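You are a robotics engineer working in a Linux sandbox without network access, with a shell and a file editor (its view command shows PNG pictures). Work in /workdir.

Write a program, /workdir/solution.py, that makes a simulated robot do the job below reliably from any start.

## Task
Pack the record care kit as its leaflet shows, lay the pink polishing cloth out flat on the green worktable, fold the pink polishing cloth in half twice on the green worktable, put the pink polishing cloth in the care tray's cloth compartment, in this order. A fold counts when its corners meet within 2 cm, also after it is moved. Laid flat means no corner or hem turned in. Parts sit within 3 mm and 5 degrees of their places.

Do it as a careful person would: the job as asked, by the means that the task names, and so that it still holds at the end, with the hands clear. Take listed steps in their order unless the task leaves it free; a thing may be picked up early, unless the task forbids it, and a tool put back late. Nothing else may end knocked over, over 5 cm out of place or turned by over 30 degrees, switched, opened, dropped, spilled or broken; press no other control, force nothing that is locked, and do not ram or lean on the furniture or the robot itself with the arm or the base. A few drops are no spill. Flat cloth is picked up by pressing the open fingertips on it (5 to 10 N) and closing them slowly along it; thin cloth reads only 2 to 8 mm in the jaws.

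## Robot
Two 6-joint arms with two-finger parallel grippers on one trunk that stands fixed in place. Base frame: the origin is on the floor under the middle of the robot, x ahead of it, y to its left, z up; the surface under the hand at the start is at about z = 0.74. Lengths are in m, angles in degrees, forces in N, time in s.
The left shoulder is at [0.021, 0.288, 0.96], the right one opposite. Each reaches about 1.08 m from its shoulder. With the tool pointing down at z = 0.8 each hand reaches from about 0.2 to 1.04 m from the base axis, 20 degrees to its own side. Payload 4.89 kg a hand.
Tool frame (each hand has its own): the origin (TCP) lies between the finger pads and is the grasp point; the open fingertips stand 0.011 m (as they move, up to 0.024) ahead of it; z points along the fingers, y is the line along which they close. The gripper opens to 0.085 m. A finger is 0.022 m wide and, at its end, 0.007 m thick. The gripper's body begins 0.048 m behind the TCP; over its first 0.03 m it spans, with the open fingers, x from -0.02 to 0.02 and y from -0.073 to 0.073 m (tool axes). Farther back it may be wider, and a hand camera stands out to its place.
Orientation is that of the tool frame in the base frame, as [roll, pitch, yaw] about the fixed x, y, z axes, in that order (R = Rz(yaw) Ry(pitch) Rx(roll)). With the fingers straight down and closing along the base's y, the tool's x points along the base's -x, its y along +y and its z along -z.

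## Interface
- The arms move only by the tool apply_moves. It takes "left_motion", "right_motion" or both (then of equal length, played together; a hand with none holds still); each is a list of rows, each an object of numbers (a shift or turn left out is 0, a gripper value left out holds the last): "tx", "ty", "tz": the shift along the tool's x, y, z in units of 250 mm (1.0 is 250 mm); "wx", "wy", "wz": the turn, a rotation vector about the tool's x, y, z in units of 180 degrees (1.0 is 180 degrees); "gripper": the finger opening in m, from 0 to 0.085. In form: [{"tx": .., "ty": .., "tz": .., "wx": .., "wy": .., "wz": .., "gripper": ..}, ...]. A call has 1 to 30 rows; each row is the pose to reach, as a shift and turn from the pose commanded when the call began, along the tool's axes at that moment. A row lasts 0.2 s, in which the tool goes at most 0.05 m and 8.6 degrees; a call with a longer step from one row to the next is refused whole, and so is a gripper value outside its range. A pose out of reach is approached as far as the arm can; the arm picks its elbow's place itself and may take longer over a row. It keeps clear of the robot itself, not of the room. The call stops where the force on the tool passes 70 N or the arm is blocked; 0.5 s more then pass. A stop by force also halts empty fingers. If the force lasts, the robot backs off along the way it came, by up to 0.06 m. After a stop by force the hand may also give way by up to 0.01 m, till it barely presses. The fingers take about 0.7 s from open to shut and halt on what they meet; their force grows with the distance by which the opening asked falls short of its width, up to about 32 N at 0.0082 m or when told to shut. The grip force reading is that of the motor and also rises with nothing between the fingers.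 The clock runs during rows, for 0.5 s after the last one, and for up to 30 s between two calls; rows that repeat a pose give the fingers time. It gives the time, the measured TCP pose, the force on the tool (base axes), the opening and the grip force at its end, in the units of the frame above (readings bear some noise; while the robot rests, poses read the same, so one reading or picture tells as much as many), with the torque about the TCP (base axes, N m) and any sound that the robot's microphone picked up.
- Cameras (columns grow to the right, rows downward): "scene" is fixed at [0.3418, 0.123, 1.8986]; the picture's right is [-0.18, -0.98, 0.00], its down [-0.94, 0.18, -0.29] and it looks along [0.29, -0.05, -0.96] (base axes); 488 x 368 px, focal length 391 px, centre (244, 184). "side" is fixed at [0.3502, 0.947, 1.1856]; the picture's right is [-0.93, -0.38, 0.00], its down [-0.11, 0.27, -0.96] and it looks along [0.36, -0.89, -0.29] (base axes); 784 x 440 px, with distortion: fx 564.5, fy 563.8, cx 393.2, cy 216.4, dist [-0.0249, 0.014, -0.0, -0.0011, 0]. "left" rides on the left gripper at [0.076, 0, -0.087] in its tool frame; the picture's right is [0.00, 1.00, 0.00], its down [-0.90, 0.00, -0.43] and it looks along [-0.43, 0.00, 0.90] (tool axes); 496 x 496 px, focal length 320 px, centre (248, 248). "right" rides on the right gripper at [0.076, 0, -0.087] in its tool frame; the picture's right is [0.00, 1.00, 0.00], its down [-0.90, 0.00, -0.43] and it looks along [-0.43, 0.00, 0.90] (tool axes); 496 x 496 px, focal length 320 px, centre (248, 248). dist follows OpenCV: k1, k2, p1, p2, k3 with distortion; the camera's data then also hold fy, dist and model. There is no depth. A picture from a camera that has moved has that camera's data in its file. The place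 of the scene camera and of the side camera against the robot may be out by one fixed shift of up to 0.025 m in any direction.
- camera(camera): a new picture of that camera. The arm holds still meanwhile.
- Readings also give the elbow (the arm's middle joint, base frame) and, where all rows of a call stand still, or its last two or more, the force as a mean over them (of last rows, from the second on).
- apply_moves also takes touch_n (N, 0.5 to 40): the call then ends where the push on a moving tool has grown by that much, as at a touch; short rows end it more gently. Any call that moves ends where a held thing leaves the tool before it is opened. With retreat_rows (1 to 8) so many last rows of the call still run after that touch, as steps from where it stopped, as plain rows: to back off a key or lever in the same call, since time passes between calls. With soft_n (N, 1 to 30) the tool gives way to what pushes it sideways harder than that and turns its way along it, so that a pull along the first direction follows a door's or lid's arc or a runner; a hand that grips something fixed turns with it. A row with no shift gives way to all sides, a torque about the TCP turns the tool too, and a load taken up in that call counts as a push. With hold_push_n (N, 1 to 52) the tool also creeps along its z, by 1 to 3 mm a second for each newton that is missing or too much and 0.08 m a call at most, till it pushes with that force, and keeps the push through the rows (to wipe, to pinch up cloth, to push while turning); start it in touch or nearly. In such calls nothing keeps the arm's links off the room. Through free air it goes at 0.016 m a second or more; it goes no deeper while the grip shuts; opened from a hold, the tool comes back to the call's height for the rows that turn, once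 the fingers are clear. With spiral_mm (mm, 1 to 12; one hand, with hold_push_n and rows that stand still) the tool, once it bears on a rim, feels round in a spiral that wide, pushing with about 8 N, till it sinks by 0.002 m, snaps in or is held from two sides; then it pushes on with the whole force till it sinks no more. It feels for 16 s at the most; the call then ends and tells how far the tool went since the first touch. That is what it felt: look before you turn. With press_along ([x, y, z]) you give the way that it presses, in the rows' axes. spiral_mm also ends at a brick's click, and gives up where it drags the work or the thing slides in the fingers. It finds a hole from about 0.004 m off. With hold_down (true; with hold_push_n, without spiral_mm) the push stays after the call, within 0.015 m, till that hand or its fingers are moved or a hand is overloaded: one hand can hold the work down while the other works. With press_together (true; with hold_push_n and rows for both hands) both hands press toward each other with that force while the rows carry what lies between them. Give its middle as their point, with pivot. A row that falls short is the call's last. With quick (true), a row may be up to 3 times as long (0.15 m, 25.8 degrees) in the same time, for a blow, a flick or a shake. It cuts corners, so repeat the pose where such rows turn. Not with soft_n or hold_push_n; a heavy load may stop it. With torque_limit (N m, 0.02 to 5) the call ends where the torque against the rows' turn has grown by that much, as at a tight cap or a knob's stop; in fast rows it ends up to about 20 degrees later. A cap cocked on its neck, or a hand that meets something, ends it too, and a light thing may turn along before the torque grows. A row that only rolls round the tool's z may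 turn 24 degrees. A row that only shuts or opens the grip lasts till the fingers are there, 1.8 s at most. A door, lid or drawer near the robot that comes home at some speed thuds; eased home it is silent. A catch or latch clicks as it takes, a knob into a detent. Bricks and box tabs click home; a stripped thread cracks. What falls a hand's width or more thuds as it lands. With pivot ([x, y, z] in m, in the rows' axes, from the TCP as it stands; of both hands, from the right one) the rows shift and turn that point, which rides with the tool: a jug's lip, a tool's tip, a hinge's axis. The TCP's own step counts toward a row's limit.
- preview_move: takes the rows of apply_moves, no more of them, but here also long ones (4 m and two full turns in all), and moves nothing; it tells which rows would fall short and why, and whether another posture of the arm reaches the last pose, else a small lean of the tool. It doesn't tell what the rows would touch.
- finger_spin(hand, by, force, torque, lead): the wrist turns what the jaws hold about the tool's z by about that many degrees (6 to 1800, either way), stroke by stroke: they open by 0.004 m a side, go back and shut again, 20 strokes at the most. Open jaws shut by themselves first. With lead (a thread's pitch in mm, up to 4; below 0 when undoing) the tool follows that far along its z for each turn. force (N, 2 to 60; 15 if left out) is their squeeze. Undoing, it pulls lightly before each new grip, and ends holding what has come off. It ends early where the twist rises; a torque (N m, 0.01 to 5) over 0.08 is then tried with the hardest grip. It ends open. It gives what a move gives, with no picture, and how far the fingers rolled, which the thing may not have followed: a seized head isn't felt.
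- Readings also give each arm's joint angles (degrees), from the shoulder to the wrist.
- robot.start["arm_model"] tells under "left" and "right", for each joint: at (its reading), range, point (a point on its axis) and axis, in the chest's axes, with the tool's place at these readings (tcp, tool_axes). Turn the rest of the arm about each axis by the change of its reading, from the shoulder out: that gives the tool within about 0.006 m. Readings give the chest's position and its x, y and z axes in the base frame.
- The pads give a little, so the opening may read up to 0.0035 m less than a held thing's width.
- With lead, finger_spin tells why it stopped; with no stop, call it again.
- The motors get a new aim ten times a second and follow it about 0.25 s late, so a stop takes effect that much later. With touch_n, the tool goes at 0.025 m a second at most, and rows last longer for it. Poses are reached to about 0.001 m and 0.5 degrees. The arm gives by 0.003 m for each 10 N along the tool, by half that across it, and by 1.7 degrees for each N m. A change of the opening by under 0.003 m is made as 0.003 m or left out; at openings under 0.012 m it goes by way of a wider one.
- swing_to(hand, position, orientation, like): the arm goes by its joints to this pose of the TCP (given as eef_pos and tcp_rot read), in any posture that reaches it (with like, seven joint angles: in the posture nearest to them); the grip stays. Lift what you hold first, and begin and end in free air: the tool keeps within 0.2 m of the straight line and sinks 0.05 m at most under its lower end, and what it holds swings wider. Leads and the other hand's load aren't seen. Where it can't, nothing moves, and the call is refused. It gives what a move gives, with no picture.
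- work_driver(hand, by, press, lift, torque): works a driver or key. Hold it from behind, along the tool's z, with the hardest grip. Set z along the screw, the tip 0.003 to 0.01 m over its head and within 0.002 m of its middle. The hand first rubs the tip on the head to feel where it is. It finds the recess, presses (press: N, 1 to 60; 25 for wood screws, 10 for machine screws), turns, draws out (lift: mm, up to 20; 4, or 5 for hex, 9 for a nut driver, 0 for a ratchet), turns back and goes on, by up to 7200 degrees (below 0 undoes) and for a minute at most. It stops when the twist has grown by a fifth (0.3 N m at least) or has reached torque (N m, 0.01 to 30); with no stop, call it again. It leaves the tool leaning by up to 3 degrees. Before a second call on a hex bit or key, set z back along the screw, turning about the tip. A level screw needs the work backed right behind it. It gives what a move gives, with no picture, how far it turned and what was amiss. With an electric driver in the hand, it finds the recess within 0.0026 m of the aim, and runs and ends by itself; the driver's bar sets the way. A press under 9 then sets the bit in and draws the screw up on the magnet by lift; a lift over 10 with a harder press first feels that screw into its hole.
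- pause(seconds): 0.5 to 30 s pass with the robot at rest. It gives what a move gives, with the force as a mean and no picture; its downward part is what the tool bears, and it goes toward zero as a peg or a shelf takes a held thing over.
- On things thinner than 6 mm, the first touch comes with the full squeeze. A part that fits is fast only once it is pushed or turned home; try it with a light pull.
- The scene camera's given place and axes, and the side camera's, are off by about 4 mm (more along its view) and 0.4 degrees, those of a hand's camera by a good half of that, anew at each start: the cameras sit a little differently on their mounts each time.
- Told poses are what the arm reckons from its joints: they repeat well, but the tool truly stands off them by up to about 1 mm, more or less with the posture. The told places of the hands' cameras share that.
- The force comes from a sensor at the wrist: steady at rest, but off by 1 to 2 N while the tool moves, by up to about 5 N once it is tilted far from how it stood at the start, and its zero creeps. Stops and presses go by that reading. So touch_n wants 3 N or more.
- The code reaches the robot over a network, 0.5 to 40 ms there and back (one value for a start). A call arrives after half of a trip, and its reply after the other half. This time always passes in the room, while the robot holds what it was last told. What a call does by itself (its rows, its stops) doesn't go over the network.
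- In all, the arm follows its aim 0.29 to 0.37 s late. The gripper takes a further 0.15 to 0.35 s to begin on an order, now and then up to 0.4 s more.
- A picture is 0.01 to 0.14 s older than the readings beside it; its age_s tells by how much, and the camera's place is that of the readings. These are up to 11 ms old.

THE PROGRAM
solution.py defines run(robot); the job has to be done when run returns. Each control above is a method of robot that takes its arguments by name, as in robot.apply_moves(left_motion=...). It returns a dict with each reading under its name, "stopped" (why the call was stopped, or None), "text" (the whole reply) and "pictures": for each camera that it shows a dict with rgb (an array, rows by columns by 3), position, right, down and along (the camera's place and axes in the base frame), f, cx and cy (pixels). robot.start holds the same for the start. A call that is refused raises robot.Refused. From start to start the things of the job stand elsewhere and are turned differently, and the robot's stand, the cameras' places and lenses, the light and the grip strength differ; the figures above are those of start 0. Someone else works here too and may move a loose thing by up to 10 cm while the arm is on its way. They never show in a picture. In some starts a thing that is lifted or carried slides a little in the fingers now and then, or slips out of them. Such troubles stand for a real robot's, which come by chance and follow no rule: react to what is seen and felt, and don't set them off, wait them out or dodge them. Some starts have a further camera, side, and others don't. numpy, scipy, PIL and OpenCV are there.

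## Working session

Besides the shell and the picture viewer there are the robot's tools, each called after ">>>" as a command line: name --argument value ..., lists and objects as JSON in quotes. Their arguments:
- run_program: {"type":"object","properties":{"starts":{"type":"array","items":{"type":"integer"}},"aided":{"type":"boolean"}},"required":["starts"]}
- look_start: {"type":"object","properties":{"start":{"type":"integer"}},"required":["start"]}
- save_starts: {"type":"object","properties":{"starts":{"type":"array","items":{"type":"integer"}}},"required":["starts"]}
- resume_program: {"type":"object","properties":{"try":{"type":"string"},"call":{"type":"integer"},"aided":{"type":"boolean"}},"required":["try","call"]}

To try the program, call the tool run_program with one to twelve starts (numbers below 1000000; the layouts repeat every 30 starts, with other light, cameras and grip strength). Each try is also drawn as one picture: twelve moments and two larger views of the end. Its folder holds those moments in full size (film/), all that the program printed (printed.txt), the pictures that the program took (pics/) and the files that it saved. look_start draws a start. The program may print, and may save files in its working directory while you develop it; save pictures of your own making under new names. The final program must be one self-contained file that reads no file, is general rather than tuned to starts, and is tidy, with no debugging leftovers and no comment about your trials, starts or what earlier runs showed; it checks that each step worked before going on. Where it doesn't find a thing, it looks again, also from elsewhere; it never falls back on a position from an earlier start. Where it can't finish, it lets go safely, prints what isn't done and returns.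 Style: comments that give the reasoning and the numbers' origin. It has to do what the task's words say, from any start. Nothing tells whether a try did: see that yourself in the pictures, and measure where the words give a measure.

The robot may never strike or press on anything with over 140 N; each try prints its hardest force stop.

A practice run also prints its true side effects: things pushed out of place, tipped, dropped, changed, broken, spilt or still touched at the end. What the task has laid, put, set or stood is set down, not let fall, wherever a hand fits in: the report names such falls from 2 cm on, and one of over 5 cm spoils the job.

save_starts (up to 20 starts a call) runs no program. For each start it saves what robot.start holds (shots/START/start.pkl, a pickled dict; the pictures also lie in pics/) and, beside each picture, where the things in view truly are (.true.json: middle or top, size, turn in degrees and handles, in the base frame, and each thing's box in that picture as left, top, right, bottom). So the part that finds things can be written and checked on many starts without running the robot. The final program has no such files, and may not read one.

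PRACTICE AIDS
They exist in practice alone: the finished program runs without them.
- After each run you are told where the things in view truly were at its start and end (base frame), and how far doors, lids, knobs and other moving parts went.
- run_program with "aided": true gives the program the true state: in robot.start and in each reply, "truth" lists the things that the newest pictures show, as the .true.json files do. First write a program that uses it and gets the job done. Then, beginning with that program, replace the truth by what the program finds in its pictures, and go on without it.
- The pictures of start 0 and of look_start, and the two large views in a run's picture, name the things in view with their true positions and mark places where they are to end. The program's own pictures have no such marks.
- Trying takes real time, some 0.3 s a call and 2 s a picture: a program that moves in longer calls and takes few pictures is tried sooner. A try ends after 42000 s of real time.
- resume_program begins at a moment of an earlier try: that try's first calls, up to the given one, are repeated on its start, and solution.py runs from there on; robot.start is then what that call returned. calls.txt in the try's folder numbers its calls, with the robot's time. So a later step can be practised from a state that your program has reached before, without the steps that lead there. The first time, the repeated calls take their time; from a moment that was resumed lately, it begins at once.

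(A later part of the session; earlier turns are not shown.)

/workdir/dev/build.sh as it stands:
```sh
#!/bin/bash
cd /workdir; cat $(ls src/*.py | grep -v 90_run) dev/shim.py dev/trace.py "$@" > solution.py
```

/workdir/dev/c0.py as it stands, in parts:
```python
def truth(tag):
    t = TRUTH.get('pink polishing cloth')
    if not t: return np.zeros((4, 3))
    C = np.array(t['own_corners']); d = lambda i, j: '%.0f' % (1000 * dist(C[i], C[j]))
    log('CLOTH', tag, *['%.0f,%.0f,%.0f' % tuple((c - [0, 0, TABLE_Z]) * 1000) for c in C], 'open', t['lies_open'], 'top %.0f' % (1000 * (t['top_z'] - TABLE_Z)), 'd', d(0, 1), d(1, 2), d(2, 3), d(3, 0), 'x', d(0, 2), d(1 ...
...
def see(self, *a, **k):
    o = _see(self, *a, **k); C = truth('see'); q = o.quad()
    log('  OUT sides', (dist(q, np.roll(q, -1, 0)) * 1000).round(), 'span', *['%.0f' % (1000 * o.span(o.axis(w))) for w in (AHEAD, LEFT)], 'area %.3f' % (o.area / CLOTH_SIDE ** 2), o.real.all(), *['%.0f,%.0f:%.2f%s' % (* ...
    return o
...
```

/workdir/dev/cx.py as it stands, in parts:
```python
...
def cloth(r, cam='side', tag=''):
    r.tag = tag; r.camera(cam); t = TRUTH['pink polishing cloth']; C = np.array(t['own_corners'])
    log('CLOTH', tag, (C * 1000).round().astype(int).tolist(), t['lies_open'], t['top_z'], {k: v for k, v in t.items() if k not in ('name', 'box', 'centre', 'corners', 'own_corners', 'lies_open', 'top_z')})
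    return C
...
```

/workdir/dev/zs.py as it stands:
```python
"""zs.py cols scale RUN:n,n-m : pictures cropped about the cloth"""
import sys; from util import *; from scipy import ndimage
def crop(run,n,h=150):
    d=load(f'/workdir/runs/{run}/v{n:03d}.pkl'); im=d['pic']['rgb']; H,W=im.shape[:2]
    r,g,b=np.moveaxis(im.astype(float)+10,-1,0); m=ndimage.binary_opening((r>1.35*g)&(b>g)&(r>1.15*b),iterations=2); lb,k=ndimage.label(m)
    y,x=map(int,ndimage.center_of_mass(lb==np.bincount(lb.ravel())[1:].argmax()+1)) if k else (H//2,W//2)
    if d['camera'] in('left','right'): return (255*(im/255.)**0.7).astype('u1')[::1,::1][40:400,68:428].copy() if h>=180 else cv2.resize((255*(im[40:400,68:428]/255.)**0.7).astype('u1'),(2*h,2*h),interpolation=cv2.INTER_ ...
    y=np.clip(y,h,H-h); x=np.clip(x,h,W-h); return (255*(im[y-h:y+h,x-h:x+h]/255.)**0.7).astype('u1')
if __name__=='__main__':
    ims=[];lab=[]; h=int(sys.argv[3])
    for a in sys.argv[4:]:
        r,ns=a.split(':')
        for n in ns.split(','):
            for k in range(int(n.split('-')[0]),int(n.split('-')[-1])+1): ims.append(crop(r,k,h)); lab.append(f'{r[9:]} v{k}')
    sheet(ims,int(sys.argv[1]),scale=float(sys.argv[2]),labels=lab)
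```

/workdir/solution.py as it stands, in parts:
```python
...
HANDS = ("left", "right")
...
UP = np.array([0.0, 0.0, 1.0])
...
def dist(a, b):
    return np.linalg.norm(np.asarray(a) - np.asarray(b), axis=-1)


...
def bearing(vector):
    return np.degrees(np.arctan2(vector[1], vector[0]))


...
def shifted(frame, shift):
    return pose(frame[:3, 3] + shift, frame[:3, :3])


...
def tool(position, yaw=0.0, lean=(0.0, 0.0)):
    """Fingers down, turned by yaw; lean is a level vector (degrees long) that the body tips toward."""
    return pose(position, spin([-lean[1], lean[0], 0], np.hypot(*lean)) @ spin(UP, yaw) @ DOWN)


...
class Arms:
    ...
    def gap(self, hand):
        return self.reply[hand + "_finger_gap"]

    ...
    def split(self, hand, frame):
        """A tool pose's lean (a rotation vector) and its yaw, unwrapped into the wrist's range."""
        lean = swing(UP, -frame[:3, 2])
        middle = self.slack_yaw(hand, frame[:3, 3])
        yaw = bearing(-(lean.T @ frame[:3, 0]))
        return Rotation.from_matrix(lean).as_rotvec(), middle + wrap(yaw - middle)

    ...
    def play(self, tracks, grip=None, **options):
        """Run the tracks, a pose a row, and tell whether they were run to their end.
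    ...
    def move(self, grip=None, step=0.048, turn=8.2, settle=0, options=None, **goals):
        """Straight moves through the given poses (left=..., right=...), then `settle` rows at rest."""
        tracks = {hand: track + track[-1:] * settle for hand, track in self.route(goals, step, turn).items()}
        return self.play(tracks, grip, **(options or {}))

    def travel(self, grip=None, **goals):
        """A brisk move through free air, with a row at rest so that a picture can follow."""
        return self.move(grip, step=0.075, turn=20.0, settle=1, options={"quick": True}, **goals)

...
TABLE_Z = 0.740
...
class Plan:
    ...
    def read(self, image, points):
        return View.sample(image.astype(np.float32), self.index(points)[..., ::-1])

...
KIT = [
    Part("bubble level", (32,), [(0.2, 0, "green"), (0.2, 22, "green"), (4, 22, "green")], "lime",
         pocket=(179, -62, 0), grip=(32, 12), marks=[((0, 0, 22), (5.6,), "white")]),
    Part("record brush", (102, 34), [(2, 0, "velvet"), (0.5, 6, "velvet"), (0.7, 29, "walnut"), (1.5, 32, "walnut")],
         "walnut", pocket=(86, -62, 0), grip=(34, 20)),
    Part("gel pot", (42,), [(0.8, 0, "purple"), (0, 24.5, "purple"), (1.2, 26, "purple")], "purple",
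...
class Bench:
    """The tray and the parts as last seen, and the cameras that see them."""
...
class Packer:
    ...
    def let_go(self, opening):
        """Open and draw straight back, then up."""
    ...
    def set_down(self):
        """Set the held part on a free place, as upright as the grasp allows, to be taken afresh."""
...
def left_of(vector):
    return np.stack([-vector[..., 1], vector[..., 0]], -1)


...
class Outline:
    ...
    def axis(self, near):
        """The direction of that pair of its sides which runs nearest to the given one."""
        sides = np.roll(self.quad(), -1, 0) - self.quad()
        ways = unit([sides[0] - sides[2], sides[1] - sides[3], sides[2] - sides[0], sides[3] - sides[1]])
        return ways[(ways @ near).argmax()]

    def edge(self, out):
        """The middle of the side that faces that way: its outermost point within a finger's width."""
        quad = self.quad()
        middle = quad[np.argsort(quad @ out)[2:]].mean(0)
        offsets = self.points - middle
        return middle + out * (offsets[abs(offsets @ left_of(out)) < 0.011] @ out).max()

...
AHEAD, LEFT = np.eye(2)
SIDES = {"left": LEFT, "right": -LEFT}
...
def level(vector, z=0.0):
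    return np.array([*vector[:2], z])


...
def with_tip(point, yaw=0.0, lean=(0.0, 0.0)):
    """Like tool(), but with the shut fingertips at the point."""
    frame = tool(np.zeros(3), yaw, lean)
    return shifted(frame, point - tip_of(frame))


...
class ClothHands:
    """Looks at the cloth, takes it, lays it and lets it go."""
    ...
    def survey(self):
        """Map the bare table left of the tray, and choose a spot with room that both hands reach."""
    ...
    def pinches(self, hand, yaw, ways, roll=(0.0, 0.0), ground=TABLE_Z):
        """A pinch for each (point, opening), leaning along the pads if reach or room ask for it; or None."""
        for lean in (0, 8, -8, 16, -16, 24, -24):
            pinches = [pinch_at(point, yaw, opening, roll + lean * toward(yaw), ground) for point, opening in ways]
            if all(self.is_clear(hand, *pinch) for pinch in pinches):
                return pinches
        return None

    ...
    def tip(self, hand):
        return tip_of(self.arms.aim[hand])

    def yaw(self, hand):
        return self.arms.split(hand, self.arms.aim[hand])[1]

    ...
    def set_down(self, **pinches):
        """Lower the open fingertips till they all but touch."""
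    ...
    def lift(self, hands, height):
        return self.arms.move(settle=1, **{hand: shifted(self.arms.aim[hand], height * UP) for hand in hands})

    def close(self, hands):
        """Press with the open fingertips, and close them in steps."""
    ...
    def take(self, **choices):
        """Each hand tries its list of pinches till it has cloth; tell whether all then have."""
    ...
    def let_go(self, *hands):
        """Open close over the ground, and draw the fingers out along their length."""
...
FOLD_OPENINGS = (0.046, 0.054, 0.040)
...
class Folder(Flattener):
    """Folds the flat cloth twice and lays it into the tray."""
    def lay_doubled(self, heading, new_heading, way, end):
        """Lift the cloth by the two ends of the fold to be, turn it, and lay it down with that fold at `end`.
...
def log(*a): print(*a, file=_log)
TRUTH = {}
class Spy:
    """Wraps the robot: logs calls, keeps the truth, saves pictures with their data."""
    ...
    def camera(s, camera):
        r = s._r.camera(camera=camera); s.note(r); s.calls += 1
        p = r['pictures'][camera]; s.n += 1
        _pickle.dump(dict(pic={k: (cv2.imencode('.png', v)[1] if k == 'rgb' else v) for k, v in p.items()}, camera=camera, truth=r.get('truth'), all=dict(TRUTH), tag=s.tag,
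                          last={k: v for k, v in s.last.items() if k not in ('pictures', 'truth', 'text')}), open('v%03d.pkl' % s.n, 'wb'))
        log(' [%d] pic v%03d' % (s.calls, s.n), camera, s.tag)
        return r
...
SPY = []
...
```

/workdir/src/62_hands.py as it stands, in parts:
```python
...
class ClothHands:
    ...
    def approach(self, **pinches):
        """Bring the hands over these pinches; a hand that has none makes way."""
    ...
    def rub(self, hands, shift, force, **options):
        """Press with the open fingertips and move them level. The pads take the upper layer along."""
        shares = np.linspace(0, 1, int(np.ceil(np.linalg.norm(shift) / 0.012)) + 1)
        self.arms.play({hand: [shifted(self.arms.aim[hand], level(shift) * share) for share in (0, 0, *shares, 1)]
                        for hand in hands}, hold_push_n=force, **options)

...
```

View /tmp/m.png

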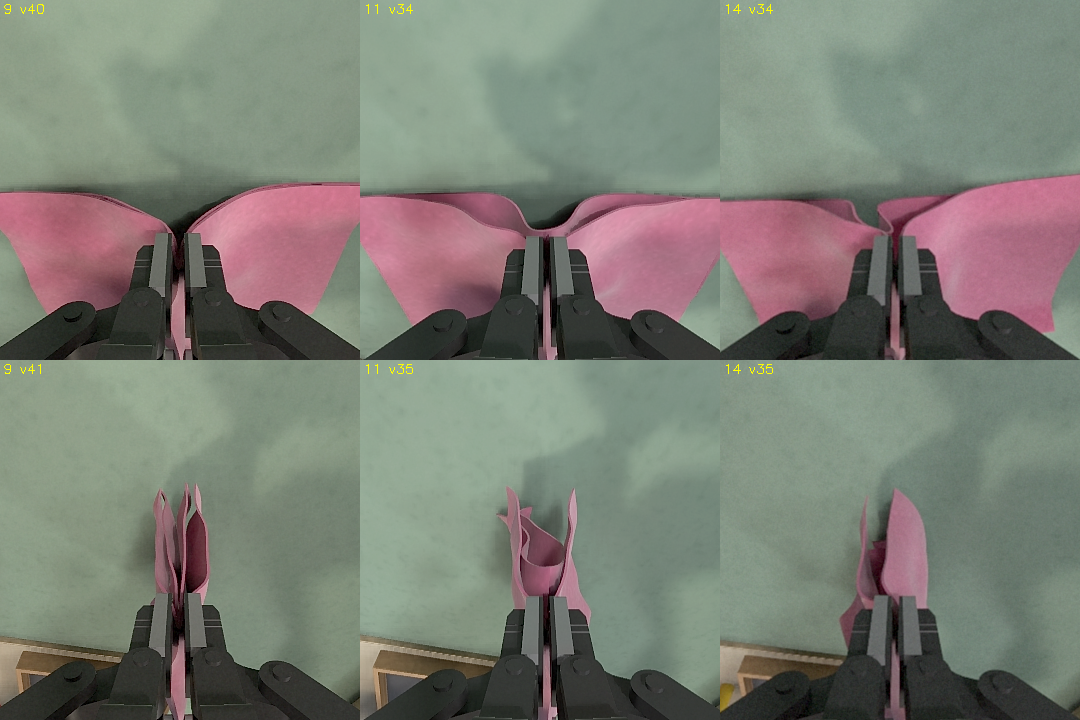

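```bash
cd /workdir; grep -E "PINCH|^CLOTH|^> |VAR" runs/038_start8/log.txt | cut -c1-130; grep -n "def fold_twice" -A48 runs/038_start8/solution.py | head -80; cat dev/r0.py dev/f1.py; head -c 600 dev/state.py; echo; sed -n 150,160p runs/040_start14/calls.txt | cut -c1-400
```

```text
CLOTH see 472,353,1 720,333,1 704,82,5 451,96,1 open 0.98 top 10 d 249 252 253 258 x 357 359
> fold_once 
  PINCH l 594,332 g36 lean0 -> 2.9; r 577,99 g36 lean0 -> 2.3;
CLOTH hanging 677,336,22 676,321,22 431,252,22 431,261,20 open 0.11 top 148 d 15 255 9 257 x 260 252
CLOTH before 691,283,3 689,282,1 441,216,1 442,217,2 open 0.5 top 18 d 3 257 2 258 x 259 255
CLOTH letgo 691,283,3 689,282,1 441,216,1 442,217,2 open 0.5 top 18 d 3 257 2 258 x 259 255
CLOTH after 691,283,3 689,282,1 441,216,1 442,217,2 open 0.52 top 12 d 3 257 2 258 x 259 255
CLOTH see 691,283,3 689,282,1 441,216,1 442,217,2 open 0.52 top 12 d 3 257 2 258 x 259 255
> fold_twice 
  PINCH l 451,211 g60 lean0 -> 2.3;
  PINCH r 479,106 g60 lean0 -> 0.0;
  PINCH r 481,110 g66 lean0 -> 0.0;
CLOTH taken 685,284,3 682,284,1 447,214,15 450,215,21 open 0.47 top 44 d 4 246 7 246 x 248 243
CLOTH before 685,284,3 682,284,1 447,214,15 450,215,21 open 0.47 top 44 d 4 246 7 246 x 248 243
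CLOTH letgo 685,284,3 682,284,1 447,214,15 450,215,21 open 0.47 top 44 d 4 246 7 246 x 248 243
CLOTH after 685,284,3 682,284,1 437,213,1 440,218,2 open 0.51 top 15 d 4 255 6 254 x 258 251
CLOTH see 685,284,3 682,284,1 437,213,1 440,218,2 open 0.51 top 15 d 4 255 6 254 x 258 251
> stow 
  PINCH l 450,212 g60 lean0 -> 2.9;
  PINCH r 472,113 g60 lean0 -> 1.6;
CLOTH taken 672,287,3 668,286,1 443,217,15 448,221,30 open 0.44 top 51 d 5 236 16 235 x 240 231
CLOTH before 617,57,2 613,36,1 640,-20,191 646,-21,207 open 0.2 top 225 d 21 200 17 221 x 205 216
CLOTH letgo 617,58,3 613,36,1 640,-20,191 646,-21,207 open 0.2 top 225 d 22 200 17 221 x 205 216
CLOTH after 634,44,8 631,31,7 654,-27,16 634,-20,41 open 0.26 top 64 d 13 63 33 72 x 74 61
CLOTH see 634,44,8 631,31,7 654,-27,16 633,-20,41 open 0.26 top 64 d 13 63 33 72 x 74 61
CLOTH end 634,44,8 631,31,7 654,-27,16 633,-20,41 open 0.26 top 64 d 13 63 33 72 x 74 61
2034:    def fold_twice(self, cloth):
2035-        """Carry the near end of the doubled cloth over to its far end."""
2036-        out = cloth.axis(-AHEAD)
2037-        near, far = cloth.end(out), cloth.end(-out)
2038-        carried = self.take_end(cloth, out)
2039-        if carried:
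2040-            tracks = {}
2041-            for hand in HANDS:
2042-                start, yaw = self.tip(hand), self.yaw(hand)
2043-                end = level(far[hand].tip - END_PINCHES[0][0] * far[hand].out, TABLE_Z + 0.012)
2044-                turn = wrap(bearing(far[hand].out) - bearing(near[hand].out))
2045-                tracks[hand] = [self.reaching(hand, start + (end - start) * (1 - np.cos(np.pi * share)) / 2
2046-                                              + 0.09 * np.sin(np.pi * share) * UP, yaw + turn * share,
2047-                                              END_LEAN * near[hand].side) for share in np.arange(1, 13) / 12]
2048-            carried = self.arms.move(step=0.03, settle=1, **tracks) and self.holds(*HANDS)
2049-            self.place = cloth.middle - 0.064 * out
2050-        self.let_go(*HANDS)
2051-        return carried
2052-
2053-    def stow(self, cloth):
2054-        """Lift the folded cloth by the two ends of its last fold, and lay it into its compartment."""
2055-        out, tray = cloth.axis(-AHEAD), self.bench.tray
2056-        bay = apply(tray, [CLOTH_BAY[0], 0, 0])[:2]
2057-        way = tray[:2, 1] * np.sign(tray[:2, 1] @ -AHEAD)
2058-        turn = wrap(bearing(way) - bearing(out))
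2059-        laid = self.take_end(cloth, out)
2060-        if laid:
2061-            apart, start, tracks = dist(*map(self.tip, HANDS)), bay - way * 0.07, {}
2062-            for hand, side in SIDES.items():
2063-                tip, yaw, beside = self.tip(hand)[:2], self.yaw(hand), -side[1] * left_of(way)
2064-                # The fold rises on an arc about the open edges, so that these don't slide on one another.
2065-                tracks[hand] = [self.reaching(hand, level(tip - back * out, TABLE_Z + z), yaw, -END_LEAN * side[1] * left_of(out))
2066-                                for back, z in ((0.01, 0.04), (0.04, 0.085), (0.09, 0.12), (0.10, 0.19))]
2067-                tracks[hand] += [self.reaching(hand, level(start + beside * apart / 2, z), yaw + turn, END_LEAN * beside)
2068-                                 for z in (TABLE_Z + 0.19, POCKET_FLOOR + 0.14)]
2069-            laid = (self.arms.move(step=0.03, settle=4, **tracks)
2070-                    and self.drape(HANDS, way, 0.115, 0.012, ground=POCKET_FLOOR, low=0.010, splay=END_LEAN))
2071-            self.place = bay
2072-        self.let_go(*HANDS)
2073-        return laid
2074-
2075-    def fold(self, cloth):
2076-        """Fold the flat cloth twice; returns its outline and the way its last fold faces, or None."""
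2077-        for _ in range(3):
2078-            self.fold_once(cloth)
2079-            cloth = self.see()
2080-            if not lies_flat(cloth):
2081-                break
2082-        # An end where the lower layer lies back can't be scooped; it then sticks out at the other one.

def restore(robot, run):
    """State of an earlier try after its survey, for resumed experiments."""
    import base64
    r = Spy(robot); SPY.append(r); bench = Bench(r)
    state = _pickle.loads(base64.b64decode(STATE[run]))
    bench.mount, bench.tray = state['mount'], state['tray']; bench.packed = list(KIT)
    f = Folder(bench); f.bare = np.unpackbits(state['bare'])[:np.prod(f.plan.shape)].reshape(f.plan.shape) > 0
    f.far_x, f.spot = state['far_x'], state['spot']; f.place = f.spot
    return r, f
def resumed(body):
    def run(robot):
        try:
            r = Spy(robot); y = TRUTH.get('green worktable', {}).get('top')
            r.camera('scene'); y = TRUTH['green worktable']['top']
            key = min(STATE, key=lambda k: dist(KEYS[k], y[:2]))
            body(*restore(robot, key)); log('DONE')
        except GiveUp as e: log('GIVEUP', e)
        except Exception:
            import traceback; log('CRASH', traceback.format_exc())
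        SPY[0].camera('scene'); truth('end')
    return run
def shot(tag, cams=('side',)):
    for c in cams: SPY[0].camera(c)
    truth(tag)
_lg2 = ClothHands.let_go
def lg2(self, *hands, **kw):
    shot('before', ('side',)); _lg2(self, *hands, **kw); shot('after')
ClothHands.let_go = lg2
_dr2 = ClothHands.drape
def dr2(self, hands, *a, **kw):
    for h in hands: SPY[0].camera(h)
    return _dr2(self, hands, *a, **kw)
ClothHands.drape = dr2
def body(r, f):
    cloth = f.see(); f.fold_once(cloth); cloth = f.see((0.33, 0.4)); log('FOLDED', lies_folded(cloth, CLOTH_SIDE))
    f.fold_twice(cloth); cloth = f.see((0.3, 0.4), z=TABLE_Z + 0.004); log('FOLDED', lies_folded(cloth, CLOTH_SIDE / 2))
    if cloth.area < 0.33 * CLOTH_SIDE ** 2: f.stow(cloth); cloth = f.see((0.3, 0.4), POCKET_FLOOR + 0.004)
run = resumed(body)
STATE = {'035_start8': 'gASVtxgAAAAAAAB9lCiMBW1vdW50lH2UKIwEbGVmdJSMFm51bXB5Ll9jb3JlLm11bHRpYXJyYXmUjAxfcmVjb25zdHJ1Y3SUk5SMBW51bXB5lIwHbmRhcnJheZSTlEsAhZRDAWKUh5RSlChLAUsESwSGlGgHjAVkdHlwZZSTlIwCZjiUiYiHlFKUKEsDjAE8lE5OTkr/////Sv////9LAHSUYolDgAAAAAAAAPA/AAAAAAAAAAAAAAAAAAAAAAAAAAAAAAAAAAAAAAAAAAAAAAAAAADwPwAAAAAAAAAAAAAAAAAAAAAAAAAAAAAAAAAAAAAAAAAAAAAAAAAA8D8AAAAAAAAAAAAAAAAAAAAAAAAAAAAAAAAAAAAAAAAAAAAAAAAAAPA/lHSUYowFcmlnaHSUaAZoCUsAhZRoC4eUUpQoSwFLBEsEhpRoE4lDgDlT/a3t/+8/K+0V2IlBSj/7lhPfqM1wPwKJQ1Aq3ky/mfdVdv9pSr/vbHzf/f/vPzeCsDzYPFM/032Dfv/lTD//2cMzq8xwv2OzVfurSlO/VoI+6Oz/7z9PRpx+Ug1vvwAA
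150 240.3 s camera
151 240.3 s camera
152 243.4 s apply_moves
153 243.4 s camera
154 244.8 s apply_moves
155 245.8 s apply_moves
156 246.7 s apply_moves
157 247.5 s apply_moves
158 249.7 s apply_moves
159 249.7 s camera
160 250.5 s apply_moves
```

```bash
cd /workdir; cat dev/trace.py dev/shim.py | cut -c1-260; cat dev/mock2.py | cut -c1-220
```

```text
def _short(x):
    if isinstance(x, Part): return x.name
    if isinstance(x, np.ndarray): return ('T%s/%.0f' % (x[:3, 3].round(4), angle_between(x[:3, 2], UP))) if x.shape == (4, 4) else str(x.round(3)) if x.size < 9 else 'arr'
    if isinstance(x, (tuple, list)): return '(' + ','.join(map(_short, x[:6])) + ')'
    if isinstance(x, dict): return '{' + ','.join(_short(k) for k in x) + '}'
    if isinstance(x, (float, np.floating)): return '%.4g' % x
    if isinstance(x, (bool, np.bool_, int, str, type(None), np.integer)): return str(x)
    return '.'
SPY = []
def trace(owner, *names, enter=False):
    for name in names:
        def wrap_(f, name=name):
            def g(*a, **k):
                args = ','.join(s for s in map(_short, a) if s != '.')
                if enter:
                    log('>', name, args)
                    if SPY: old, SPY[0].tag = SPY[0].tag, name + ':' + args[:24]
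                r = f(*a, **k)
                if enter and SPY: SPY[0].tag = old
                log('<', name, args[:40] if enter else args[:120], '->', _short(r)); return r
            return g
        if owner is None: globals()[name] = wrap_(globals()[name])
        else: setattr(owner, name, wrap_(getattr(owner, name)))
TN = dict(zip([p.name for p in KIT], ['green bubble level', 'walnut record brush', 'purple stylus gel pot', 'black stylus scale', 'silver record weight', 'red stylus box', 'yellow stylus brush', 'orange cleaner bottle', 'blue cleaner bottle', 'brass spindle ad
def report_parts():
    t = TRUTH.get('record care tray')
    if not t: return
    T = pose([*t['centre'][:2], 0], spin(UP, t['yaw'])); bad = []
    for p in KIT:
        q = TRUTH.get(TN[p.name])
        if q and (dist(p.middle(T @ p.pocket), q['centre']) > 0.003 or q['tilt'] > 4): bad.append((p.name, q['centre'], q['tilt']))
    log('RESULT parts not seated:', bad)

# ---- development shim (not part of the final program)
import time as _time, pickle as _pickle, os as _os
np.set_printoptions(precision=4, suppress=True, linewidth=220)
_log = open('log.txt', 'w', buffering=1)
def log(*a): print(*a, file=_log)
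TRUTH = {}
class Spy:
    """Wraps the robot: logs calls, keeps the truth, saves pictures with their data."""
    def __init__(s, robot):
        s._r = robot; s.Refused = robot.Refused; s.n = 0; s.t0 = _time.time(); s.tag = ''
        s.start = dict(robot.start); s.note(robot.start); s.last = s.start; s.calls = 0
        if 'left_eef_pos' not in s.start:
            s.start.update(robot.pause(seconds=0.5))
        if 'arm_model' not in s.start:
            s.start['arm_model'] = {'left': {'point': [[0.06, 0.42, 0]]}, 'right': {'point': [[0.06, -0.42, 0]]}}
        s.meta = []
    def note(s, r):
        for t in r.get('truth', []) or []: TRUTH[t['name']] = t
    def camera(s, camera):
        r = s._r.camera(camera=camera); s.note(r); s.calls += 1
        p = r['pictures'][camera]; s.n += 1
        _pickle.dump(dict(pic={k: (cv2.imencode('.png', v)[1] if k == 'rgb' else v) for k, v in p.items()}, camera=camera, truth=r.get('truth'), all=dict(TRUTH), tag=s.tag,
                          last={k: v for k, v in s.last.items() if k not in ('pictures', 'truth', 'text')}), open('v%03d.pkl' % s.n, 'wb'))
        log(' [%d] pic v%03d' % (s.calls, s.n), camera, s.tag)
        return r
    def preview_move(s, **kw):
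        r = s._r.preview_move(**kw); s.calls += 1
        if any('fall short' in k for k in r): log(' [%d] preview' % s.calls, r['text'].replace('\n', ' | ')[:300])
        return r
    def __getattr__(s, name):
        f = getattr(s._r, name)
        def call(**kw):
            t0 = _time.time(); r = f(**kw); s.last = r; s.calls += 1
            hs = [h for h in HANDS if h + '_motion' in kw] or HANDS
            n = len(kw.get(hs[0] + '_motion', []))
            log(' [%d]' % s.calls, name[:5], n, {k: v for k, v in kw.items() if 'motion' not in k} or '', 'real %.0f/%.0f' % (_time.time() - t0, _time.time() - s.t0), 't', r.get('time'), r['stopped'] or '',
                *[(h[0], r[h + '_eef_pos'], r[h + '_tcp_rot'], r[h + '_ft_force'], r[h + '_finger_gap']) for h in hs],
                *[l for l in r['text'].split('\n') if not l.startswith(('time', 'left', 'right', 'chest', 'truth'))])
            return r
        return call
"""Dry run of the cloth code on drawn pictures: python dev/mock2.py [start]"""
import sys,os,runpy,numpy as np,cv2
sys.path.insert(0,'/workdir/dev'); from mock import *
n=int(sys.argv[1]) if len(sys.argv)>1 else 0; r=Robot(n); T={t['name']:t for t in r.truth}; os.makedirs('/tmp/mock',exist_ok=True); os.chdir('/tmp/mock')
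G=runpy.run_path('/workdir/solution.py'); G=G['run'].__globals__
tx,ty=T['green worktable']['top'][:2]; C=np.array(T['pink polishing cloth']['own_corners'])[:,:2]
d=G['unit'](C[2]-C[3]); l=G['left_of'](d); a=C[3]; b=C[2]
shape=[np.array([a,a+.07*d-.0*l-.05*l, (a+b)/2-.04*l, b-.05*d-.05*l, b, b-.05*d+.05*l,(a+b)/2+.16*l,a+.05*d+.07*l])]
def cam(s,camera):
    p=dict(s.start['pictures'].get(camera,s.start['pictures']['scene']))
    if camera in s.p:
        R=s.R[camera]; p.update(position=s.p[camera]+R@[.076,0,-.087],right=R[:,1],down=R@[-.903,0,-.43],along=R@[-.43,0,.903])
        V=G['View'](p); im=np.zeros((496,496,3),'u1')+90
        P=V.on_plane(np.dstack(np.meshgrid(np.arange(496),np.arange(496))),.74)
        im[(P[...,0]>tx-.32)&(P[...,0]<tx+.27)&(abs(P[...,1]-ty)<.69)]=(117,136,114); im[(P[...,0]>tx-.29)&(P[...,0]<tx+.06)&(abs(P[...,1]-ty)<.2)]=(168,148,123)
        cv2.fillPoly(im,[V.project(np.insert(shape[0],2,.742,axis=1)).clip(-3000,3000).round().astype('i4')],(135,60,80)); p['rgb']=im
    return dict(pictures={camera:p},truth=s.truth,stopped=None,text='')
Robot.camera=cam
def ts(self): self.tray=G['pose']([*T['record care tray']['centre'][:2],0],G['spin'](G['UP'],T['record care tray']['yaw']))
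G['Bench'].take_stock=ts; G['Bench'].track_tray=lambda s,*a: True
sq=np.array([[-1,-1],[1,-1],[1,1],[-1,1.]])
def after(cls,name,f):
    g=getattr(cls,name)
    def h(self,*a,**k): x=g(self,*a,**k); shape[0]=f(self,*a); return x
    setattr(cls,name,h)
def pulled(s,c,*a):
    a=s.landing; d=G['unit'](C[2]-a); l=G['left_of'](d); b=a+.25*d
    return np.array([a,a+.05*d-.05*l,b-.05*d-.05*l,b,b-.05*d+.05*l,(a+b)/2+.16*l,a+.05*d+.05*l])
F=G['Folder']; R=lambda a:G['spin'](G['UP'],a)[:2,:2].T; W=[0]
def wiped(s,*a): W[0]+=1; return s.spot+sq*([.118,.122] if W[0]<9 else .128)
after(F,'pull',pulled); after(F,'spread',lambda s,*a:s.spot+sq*[.118,.122]); after(F,'wipe',wiped); after(F,'fold_once',lambda s,*a:s.place+(sq*[.128,.064])@R(15)); after(F,'stow',lambda s,*a:s.place+sq*.064); after(F,'f
ST=[]; pl=G['Arms'].play
def play(self,tracks,*a,**k):
    for h,t in tracks.items():
        m=max(self.stretch(h,f) for f in t); ST.append(round(m,3))
        if m>.99: G['log']('OVERSTRETCH',h,m)
    return pl(self,tracks,*a,**k)
G['Arms'].play=play
os.environ['NOPACK']='1'; G['run'](r); print(n,'sim time',round(r.t),'max stretch',max(ST))
```

```bash
cd /workdir; cat > dev/mkstate.py <<'E'
"""mkstate.py RUN...: state for resumed experiments"""
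import sys,pickle,base64,re
out={}
for r in sys.argv[1:]:
    L=open(f'/workdir/runs/{r}/log.txt').read(); m=re.search(r'^SPOT \[(.*?)\] (\S+) \[(.*?)\]',L,re.M)
    out[r]=(base64.b64encode(open(f'/workdir/runs/{r}/mount.pkl','rb').read()).decode(),[float(x) for x in m[1].split()],[float(x) for x in m[3].split(',')][:2])
open('/workdir/dev/state2.py','w').write('STATE = %r\n'%out)
E
python dev/mkstate.py 040_start9 040_start11 040_start14
cat > dev/r1.py <<'E'

KEY = []
def resumed(body):
    def run(robot):
        import base64
        try:
            r = Spy(robot); SPY.append(r); r.camera('scene'); y = TRUTH['green worktable']['top']
            key = min(STATE, key=lambda k: dist(STATE[k][2], y[:2])); KEY.append(int(key.split('start')[1]))
            bench = Bench(r); bench.mount, bench.tray = _pickle.loads(base64.b64decode(STATE[key][0])); bench.packed = list(KIT)
            f = Folder(bench); f.survey(); f.spot = np.array(STATE[key][1])
            body(r, f); log('DONE')
        except GiveUp as e: log('GIVEUP', e)
        except Exception:
            import traceback; log('CRASH', traceback.format_exc())
        SPY[0].camera('scene'); truth('end')
    return run
def shot(tag, cams=('side',)):
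    for c in cams: SPY[0].camera(c)
    truth(tag)
E
cat > dev/f3.py <<'E'
def fold_twice(self, cloth):
    out = cloth.axis(LEFT); heading, way = bearing(out), left_of(out); A = self.arms
    hem, fold = cloth.edge(out), cloth.edge(-out) + 0.011 * out
    right = self.pinches("right", heading, [(fold, o) for o in FOLD_OPENINGS])
    if not self.take(right=right): return
    spyglass = tool(level(hem + 0.07 * out, 0.86), heading - 180, 35 * out)
    A.travel(grip={'left': 0.06}, left=spyglass); shot('t10', ('left',))
    stages = {11: [(0.025, 0), (0.04, 0), (0.04, 18), (0.06, 18)], 9: [(0.035, 10)], 14: [(0.05, 20)]}[KEY[0]]
    for z, lean in stages:
        A.move(step=0.02, settle=1, right=with_tip(level(fold, TABLE_Z + z), self.yaw('right'), -lean * out)); shot('t%d/%d' % (z * 1000, lean), ('left',))
    left = self.pinches("left", heading - 180, [(hem - 0.016 * out, 0.056)], 6 * out)[0]
    A.move(left=shifted(left.frame, 0.07 * UP))
    if KEY[0] == 9:
        self.set_down(left=left); shot('down', ('left',)); self.close(['left'])
    else:
        A.move(step=0.02, settle=1, left=shifted(left.frame, 0.014 * UP)); shot('down', ('left',))
        A.play({'left': [A.aim['left']] * 4}, {'left': [0.042, 0.028, 0.014, 0.0]}); self.lift(['left'], 0.004)
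    log('  PINCH', A.gap('left'), A.gap('right'))
    A.move(settle=1, **{h: with_tip(level(self.tip(h), TABLE_Z + 0.06), self.yaw(h), 6 * s[1] * out) for h, s in SIDES.items()}); shot('up', ('left',))
    self.lay_doubled(heading, heading, way, self.spot + 0.07 * way); self.let_go(*HANDS)
_dr2 = ClothHands.drape
def dr2(self, hands, *a, **kw):
    for h in hands: SPY[0].camera(h)
    return _dr2(self, hands, *a, **kw)
ClothHands.drape = dr2
def body(r, f):
    fold_twice(f, f.see((0.33, 0.4))); cloth = f.see((0.3, 0.4), z=TABLE_Z + 0.004)
run = resumed(body)
E
dev/build.sh dev/c0.py dev/state2.py dev/r1.py dev/f3.py; python -c "
import runpy,os; os.chdir('/tmp'); G=runpy.run_path('/workdir/solution.py'); print([ (k,v[1:]) for k,v in G['STATE'].items()])"; grep -n "^1[0-9][0-9] " runs/040_start11/calls.txt | sed -n 33,38p
```

```text
[('040_start9', ([0.58, 0.15], [0.62, -0.23])), ('040_start11', ([0.58, 0.15], [0.62, -0.23])), ('040_start14', ([0.58, 0.2], [0.62, -0.18]))]
132:132 217.3 s apply_moves
133:133 219.9 s apply_moves
134:134 221.5 s apply_moves
135:135 221.5 s camera
136:136 223.6 s apply_moves
137:137 224.9 s apply_moves
```

```bash
cd /workdir; sed -i "s/key = min(STATE, key=lambda k: dist(STATE\[k\]\[2\], y\[:2\]))/key = min(STATE, key=lambda k: abs(TIMES[k] - r.start['time']))/" dev/r1.py; echo "TIMES = {'040_start9': 303.5, '040_start11': 222, '040_start14': 215.5}" >> dev/state2.py; dev/build.sh dev/c0.py dev/state2.py dev/r1.py dev/f3.py; python -m pyflakes solution.py 2>/dev/null | head; grep -n "TIMES" solution.py | cut -c1-150
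```

```text
2343:TIMES = {'040_start9': 303.5, '040_start11': 222, '040_start14': 215.5}
2351:            key = min(STATE, key=lambda k: abs(TIMES[k] - r.start['time'])); KEY.append(int(key.split('start')[1]))
```

>>> resume_program --try "040_start11" --call 135 --aided true

```text
start 11: the program ran to its end; ended at 293 s after 46 calls; force stops 0; side effects: none; picture: runs/041_start11/film.png
truly, at the start (base frame, m): record care tray middle [0.577, -0.25, 0.761], turned -90.0 degrees; blue cleaner bottle middle [0.436, -0.035, 0.796], turned -85.0 degrees; orange cleaner bottle middle [0.43, -0.435, 0.776], turned -93.0 degrees; yellow stylus brush middle [0.423, -0.119, 0.774], turned -46.0 degrees; silver record weight middle [0.347, -0.067, 0.768], turned -121.0 degrees; black stylus scale middle [0.378, -0.516, 0.751], turned -52.0 degrees; walnut record brush middle [0.365, -0.29, 0.765], turned -94.0 degrees; green bubble level middle [0.375, -0.145, 0.76], turned 12.0 degrees; brass spindle adapter middle [0.446, -0.362, 0.765], turned -82.0 degrees; red stylus box middle [0.43, -0.198, 0.762], turned -85.0 degrees; purple stylus gel pot middle [0.433, -0.282, 0.762], turned -95.0 degrees; pink polishing cloth middle [0.63, 0.334, 0.758], its own corners [[0.693, 0.438, 0.741], [0.646, 0.35, 0.741], [0.704, 0.257, 0.741], [0.524, 0.328, 0.741]], 35% lying open; green worktable top [0.62, -0.23, 0.74], turned -90.0 degrees; care tray's cloth compartment top [0.577, -0.129, 0.755], turned -90.0 degrees; beige work board middle [0.505, -0.25, 0.744], turned -90.0 degrees; care kit leaflet middle [0.992, 0.211, 0.975], turned -90.0 degrees
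truly, at the end (base frame, m): record care tray middle [0.577, -0.25, 0.761], turned -90.0 degrees; blue cleaner bottle middle [0.635, -0.304, 0.802], turned -67.0 degrees; orange cleaner bottle middle [0.43, -0.435, 0.776], turned -93.0 degrees; yellow stylus brush middle [0.423, -0.119, 0.774], turned -46.0 degrees; silver record weight middle [0.575, -0.315, 0.774], turned -124.0 degrees; black stylus scale middle [0.378, -0.516, 0.751], turned -52.0 degrees; walnut record brush middle [0.365, -0.29, 0.765], turned -94.0 degrees; green bubble level middle [0.375, -0.145, 0.76], turned 12.0 degrees; brass spindle adapter middle [0.446, -0.362, 0.765], turned -82.0 degrees; red stylus box middle [0.43, -0.198, 0.762], turned -85.0 degrees; purple stylus gel pot middle [0.433, -0.282, 0.762], turned -95.0 degrees; pink polishing cloth middle [0.528, 0.139, 0.753], its own corners [[0.566, 0.17, 0.741], [0.561, 0.206, 0.756], [0.575, 0.208, 0.741], [0.581, 0.181, 0.741]], 24% lying open; green worktable top [0.62, -0.23, 0.74], turned -90.0 degrees; care tray's cloth compartment top [0.577, -0.129, 0.755], turned -90.0 degrees; care kit leaflet middle [0.992, 0.211, 0.975], turned -90.0 degrees
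```

>>> resume_program --try "040_start14" --call 137 --aided true

```text
start 14: the program ran to its end; ended at 285 s after 42 calls; force stops 1, the hardest at 83 N; side effects: none; picture: runs/042_start14/film.png
truly, at the start (base frame, m): record care tray middle [0.577, -0.2, 0.761], turned -90.0 degrees; blue cleaner bottle middle [0.499, 0.072, 0.788], turned 157.0 degrees; orange cleaner bottle middle [0.43, -0.385, 0.776], turned -93.0 degrees; yellow stylus brush middle [0.455, -0.069, 0.774], turned -170.0 degrees; silver record weight middle [0.339, 0.038, 0.765], turned -123.0 degrees; black stylus scale middle [0.41, -0.473, 0.751], turned -160.0 degrees; walnut record brush middle [0.367, -0.273, 0.765], turned -95.0 degrees; green bubble level middle [0.345, -0.073, 0.76], turned 27.0 degrees; brass spindle adapter middle [0.43, -0.31, 0.765], turned -88.0 degrees; red stylus box middle [0.417, -0.058, 0.762], turned 87.0 degrees; purple stylus gel pot middle [0.433, -0.232, 0.762], turned -95.0 degrees; pink polishing cloth middle [0.677, 0.337, 0.759], its own corners [[0.638, 0.427, 0.741], [0.691, 0.357, 0.741], [0.776, 0.324, 0.741], [0.628, 0.289, 0.741]], 28% lying open; green worktable top [0.62, -0.18, 0.74], turned -90.0 degrees; care tray's cloth compartment top [0.577, -0.079, 0.755], turned -90.0 degrees; beige work board middle [0.505, -0.2, 0.744], turned -90.0 degrees
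truly, at the end (base frame, m): record care tray middle [0.577, -0.2, 0.761], turned -90.0 degrees; blue cleaner bottle middle [0.635, -0.255, 0.802], turned 170.0 degrees; orange cleaner bottle middle [0.43, -0.385, 0.776], turned -93.0 degrees; yellow stylus brush middle [0.455, -0.069, 0.774], turned -170.0 degrees; silver record weight middle [0.575, -0.265, 0.774], turned -123.0 degrees; black stylus scale middle [0.41, -0.473, 0.751], turned -160.0 degrees; walnut record brush middle [0.367, -0.273, 0.765], turned -95.0 degrees; green bubble level middle [0.345, -0.073, 0.76], turned 27.0 degrees; brass spindle adapter middle [0.43, -0.31, 0.765], turned -88.0 degrees; red stylus box middle [0.417, -0.058, 0.762], turned 87.0 degrees; purple stylus gel pot middle [0.433, -0.232, 0.762], turned -95.0 degrees; pink polishing cloth middle [0.544, 0.195, 0.752], its own corners [[0.588, 0.273, 0.741], [0.596, 0.26, 0.743], [0.582, 0.263, 0.741], [0.51, 0.217, 0.741]], 25% lying open; green worktable top [0.62, -0.18, 0.74], turned -90.0 degrees; care tray's cloth compartment top [0.577, -0.079, 0.755], turned -90.0 degrees; care kit leaflet middle [0.991, 0.257, 0.975], turned -91.0 degrees
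```

```bash
cd /workdir; for r in 041_start11 042_start14; do grep -E "PINCH|^CLOTH|pic v|CRASH|Error" runs/$r/log.txt | cut -c1-120 | sed 's/.*pic //' | tr '\n' '|' | sed 's/|CLOTH/ /g' | tr '|' '\n' | tail -22; done; cd dev; python zs.py 5 0.8 180 041_start11:6-12 042_start14:6-9
```

```text
v001 scene 
v002 left 
v003 left 
v004 left 
v005 right   see 440,177,8 686,243,3 687,243,1 437,176,3 open 0.52 top 8 d 255 2 259 6 x 256 258
  PINCH r 594,101 g46 lean0 -> 3.6;
v006 left   t10 448,160,8 686,230,3 687,230,1 444,160,3 open 0.48 top 24 d 248 2 253 6 x 249 252
v007 left   t25/0 451,160,8 685,227,3 686,227,1 445,159,3 open 0.47 top 39 d 243 2 250 8 x 244 249
v008 left   t40/0 457,158,8 680,222,3 682,222,1 451,156,3 open 0.45 top 55 d 232 3 240 8 x 234 238
v009 left   t40/18 464,159,7 679,220,3 680,220,1 457,157,3 open 0.42 top 64 d 224 2 232 8 x 225 231
v010 left   t60/18 477,160,5 665,217,3 667,218,1 471,158,2 open 0.36 top 84 d 196 3 205 7 x 199 203
v011 left   down 478,160,5 658,216,3 663,218,1 471,158,3 open 0.36 top 84 d 189 6 201 8 x 194 196
  PINCH 0.0048 0.0036
v012 left   up 542,196,1 580,204,4 578,214,1 545,195,1 open 0.22 top 113 d 39 11 38 3 x 40 36
v013 left 
v014 right 
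v015 scene   hanging 655,218,65 674,228,79 657,227,61 657,211,56 open 0.16 top 188 d 26 25 17 12 x 10 33
v016 scene   letgo 566,170,1 554,201,20 570,207,1 578,183,1 open 0.21 top 52 d 38 26 25 18 x 37 36
v017 right   see 566,170,1 561,206,16 575,208,1 581,181,1 open 0.24 top 40 d 39 21 28 19 x 39 35
v018 scene   end 566,170,1 561,206,16 575,208,1 581,181,1 open 0.24 top 40 d 39 21 28 19 x 39 35
v001 scene 
v002 left 
v003 left 
v004 left 
v005 right 
v006 right   see 690,295,2 689,291,1 446,225,2 445,226,3 open 0.51 top 13 d 4 252 2 255 x 254 253
  PINCH r 594,149 g46 lean0 -> 4.0;
v007 left   t10 697,274,2 695,272,1 453,209,1 453,210,3 open 0.47 top 24 d 3 250 2 252 x 253 250
v008 left   t50/20 681,261,3 688,261,2 464,204,2 466,205,4 open 0.41 top 70 d 7 231 3 222 x 224 229
v009 left   down 680,261,3 688,261,2 464,204,3 466,206,4 open 0.41 top 70 d 8 231 3 221 x 223 229
  PINCH 0.004 0.004
v010 left   up 620,276,1 627,275,1 500,248,3 510,252,5 open 0.3 top 93 d 7 130 11 113 x 123 119
v011 left 
v012 right 
v013 scene   hanging 652,277,43 640,260,32 623,285,41 615,287,67 open 0.13 top 167 d 24 32 27 45 x 30 51
v014 scene   letgo 578,276,1 594,258,2 581,263,1 511,218,0 open 0.24 top 36 d 24 14 83 89 x 13 92
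v015 right   see 588,273,1 596,260,3 582,263,1 510,217,1 open 0.25 top 35 d 15 14 85 96 x 12 96
v016 scene   end 588,273,1 596,260,3 582,263,1 510,217,1 open 0.25 top 35 d 15 14 85 96 x 12 96
```

View /tmp/m.png

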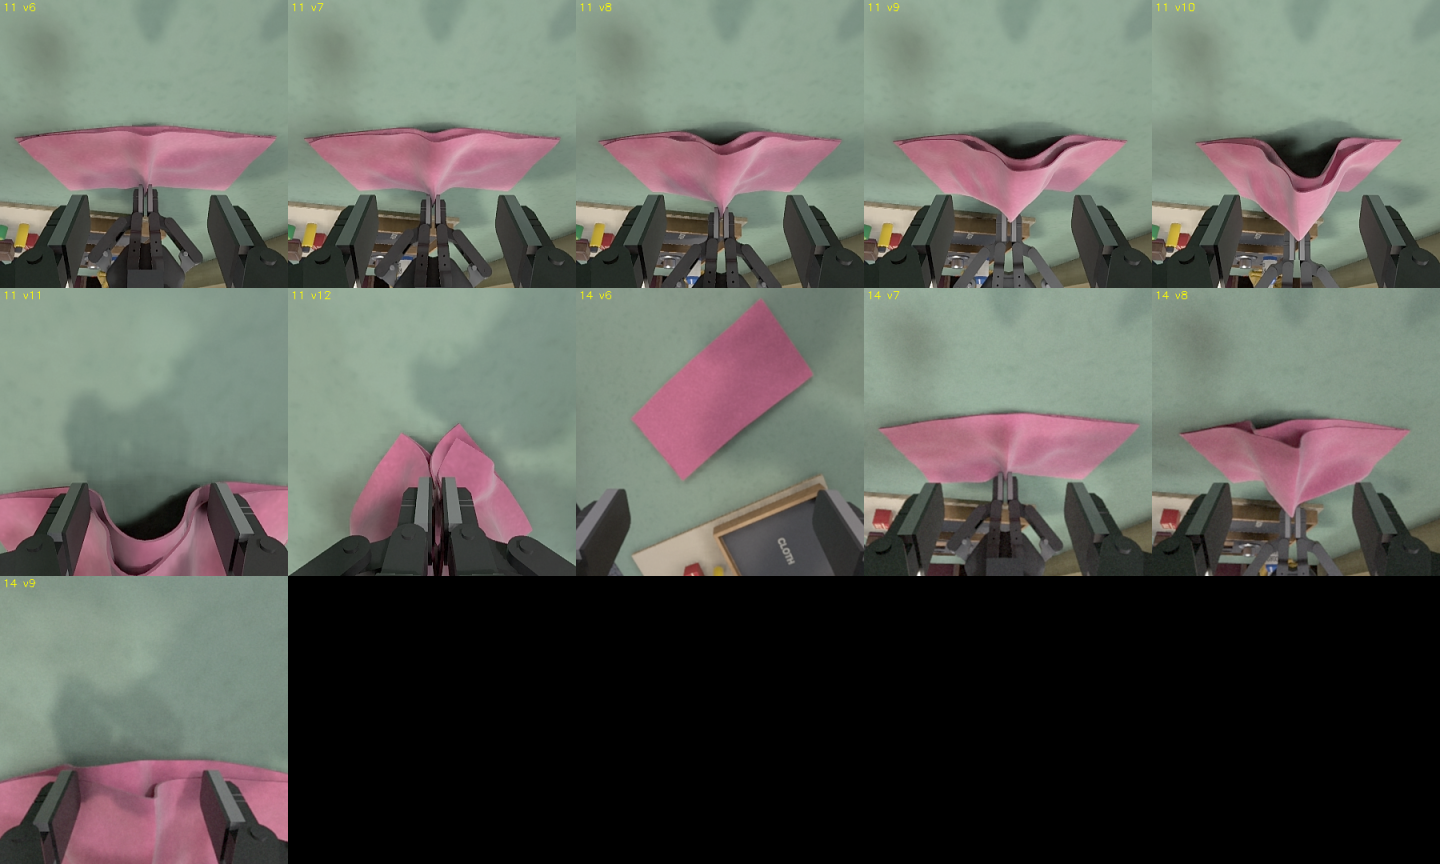

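```bash
cd /workdir; cat > dev/f3.py <<'E'
def fold_twice(self, cloth):
    out = cloth.axis(LEFT); heading, way = bearing(out), left_of(out); A = self.arms
    hem, fold = cloth.edge(out), cloth.edge(-out)
    left = self.pinches("left", heading - 180, [(hem - 0.0155 * out, 0.046)], 16 * out)[0]
    drag = self.pinches("right", heading, [(fold + 0.064 * out, 0.046)], -16 * out)[0]
    right = self.pinches("right", heading, [(fold + 0.011 * out, 0.046)])[0]
    log('HEM', hem, fold)
    self.approach(left=left, right=drag); self.set_down(right=drag); shot('down', ('left',))
    self.rub(['right'], -0.012 * out, 5.0, hold_down=True); shot('dragged', ('left',))
    self.set_down(left=left); self.rub(['left'], np.zeros(2), 6.0, hold_down=True); shot('pressed', ('left',))
    self.lift(['right'], 0.025); self.set_down(right=right); shot('moved', ('left',))
    self.close(HANDS); self.lift(HANDS, 0.03); shot('up', ('left',))
    self.lay_doubled(heading, heading, way, self.spot + 0.07 * way); self.let_go(*HANDS)
_dr2 = ClothHands.drape
def dr2(self, hands, *a, **kw):
    for h in hands: SPY[0].camera(h)
    return _dr2(self, hands, *a, **kw)
ClothHands.drape = dr2
def body(r, f):
    fold_twice(f, f.see((0.33, 0.4))); cloth = f.see((0.3, 0.4), z=TABLE_Z + 0.004)
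run = resumed(body)
E
dev/build.sh dev/c0.py dev/state2.py dev/r1.py dev/f3.py; cat > dev/rs.sh <<'E'
#!/bin/bash
for r in "$@"; do echo "== $r"; grep -E "PINCH|^CLOTH|pic v|CRASH|Error|HEM|OUT|GIVEUP" /workdir/runs/$r/log.txt | cut -c1-120 | sed 's/.*pic //' | tr '\n' '|' | sed 's/|CLOTH/ /g' | tr '|' '\n' | tail -n +5; done
E
chmod +x dev/rs.sh
```

```text
(no output)
```

>>> resume_program --try "040_start11" --call 135 --aided true

```text
start 11: the program ran to its end; ended at 276 s after 43 calls; force stops 0; side effects: none; picture: runs/043_start11/film.png
truly, at the start (base frame, m): record care tray middle [0.577, -0.25, 0.761], turned -90.0 degrees; blue cleaner bottle middle [0.436, -0.035, 0.796], turned -85.0 degrees; orange cleaner bottle middle [0.43, -0.435, 0.776], turned -93.0 degrees; yellow stylus brush middle [0.423, -0.119, 0.774], turned -46.0 degrees; silver record weight middle [0.347, -0.067, 0.768], turned -121.0 degrees; black stylus scale middle [0.378, -0.516, 0.751], turned -52.0 degrees; walnut record brush middle [0.365, -0.29, 0.765], turned -94.0 degrees; green bubble level middle [0.375, -0.145, 0.76], turned 12.0 degrees; brass spindle adapter middle [0.446, -0.362, 0.765], turned -82.0 degrees; red stylus box middle [0.43, -0.198, 0.762], turned -85.0 degrees; purple stylus gel pot middle [0.433, -0.282, 0.762], turned -95.0 degrees; pink polishing cloth middle [0.63, 0.334, 0.758], its own corners [[0.693, 0.438, 0.741], [0.646, 0.35, 0.741], [0.704, 0.257, 0.741], [0.524, 0.328, 0.741]], 35% lying open; green worktable top [0.62, -0.23, 0.74], turned -90.0 degrees; care tray's cloth compartment top [0.577, -0.129, 0.755], turned -90.0 degrees; beige work board middle [0.505, -0.25, 0.744], turned -90.0 degrees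; care kit leaflet middle [0.992, 0.211, 0.975], turned -90.0 degrees
truly, at the end (base frame, m): record care tray middle [0.577, -0.25, 0.761], turned -90.0 degrees; blue cleaner bottle middle [0.635, -0.304, 0.802], turned -67.0 degrees; orange cleaner bottle middle [0.43, -0.435, 0.776], turned -93.0 degrees; yellow stylus brush middle [0.423, -0.119, 0.774], turned -46.0 degrees; silver record weight middle [0.575, -0.315, 0.774], turned -124.0 degrees; black stylus scale middle [0.378, -0.516, 0.751], turned -52.0 degrees; walnut record brush middle [0.365, -0.29, 0.765], turned -94.0 degrees; green bubble level middle [0.375, -0.145, 0.76], turned 12.0 degrees; brass spindle adapter middle [0.446, -0.362, 0.765], turned -82.0 degrees; red stylus box middle [0.43, -0.198, 0.762], turned -85.0 degrees; purple stylus gel pot middle [0.433, -0.282, 0.762], turned -95.0 degrees; pink polishing cloth middle [0.556, 0.144, 0.744], its own corners [[0.57, 0.222, 0.741], [0.597, 0.219, 0.746], [0.599, 0.221, 0.741], [0.592, 0.223, 0.741]], 27% lying open; green worktable top [0.62, -0.23, 0.74], turned -90.0 degrees; care tray's cloth compartment top [0.577, -0.129, 0.755], turned -90.0 degrees; care kit leaflet middle [0.992, 0.211, 0.975], turned -90.0 degrees
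```

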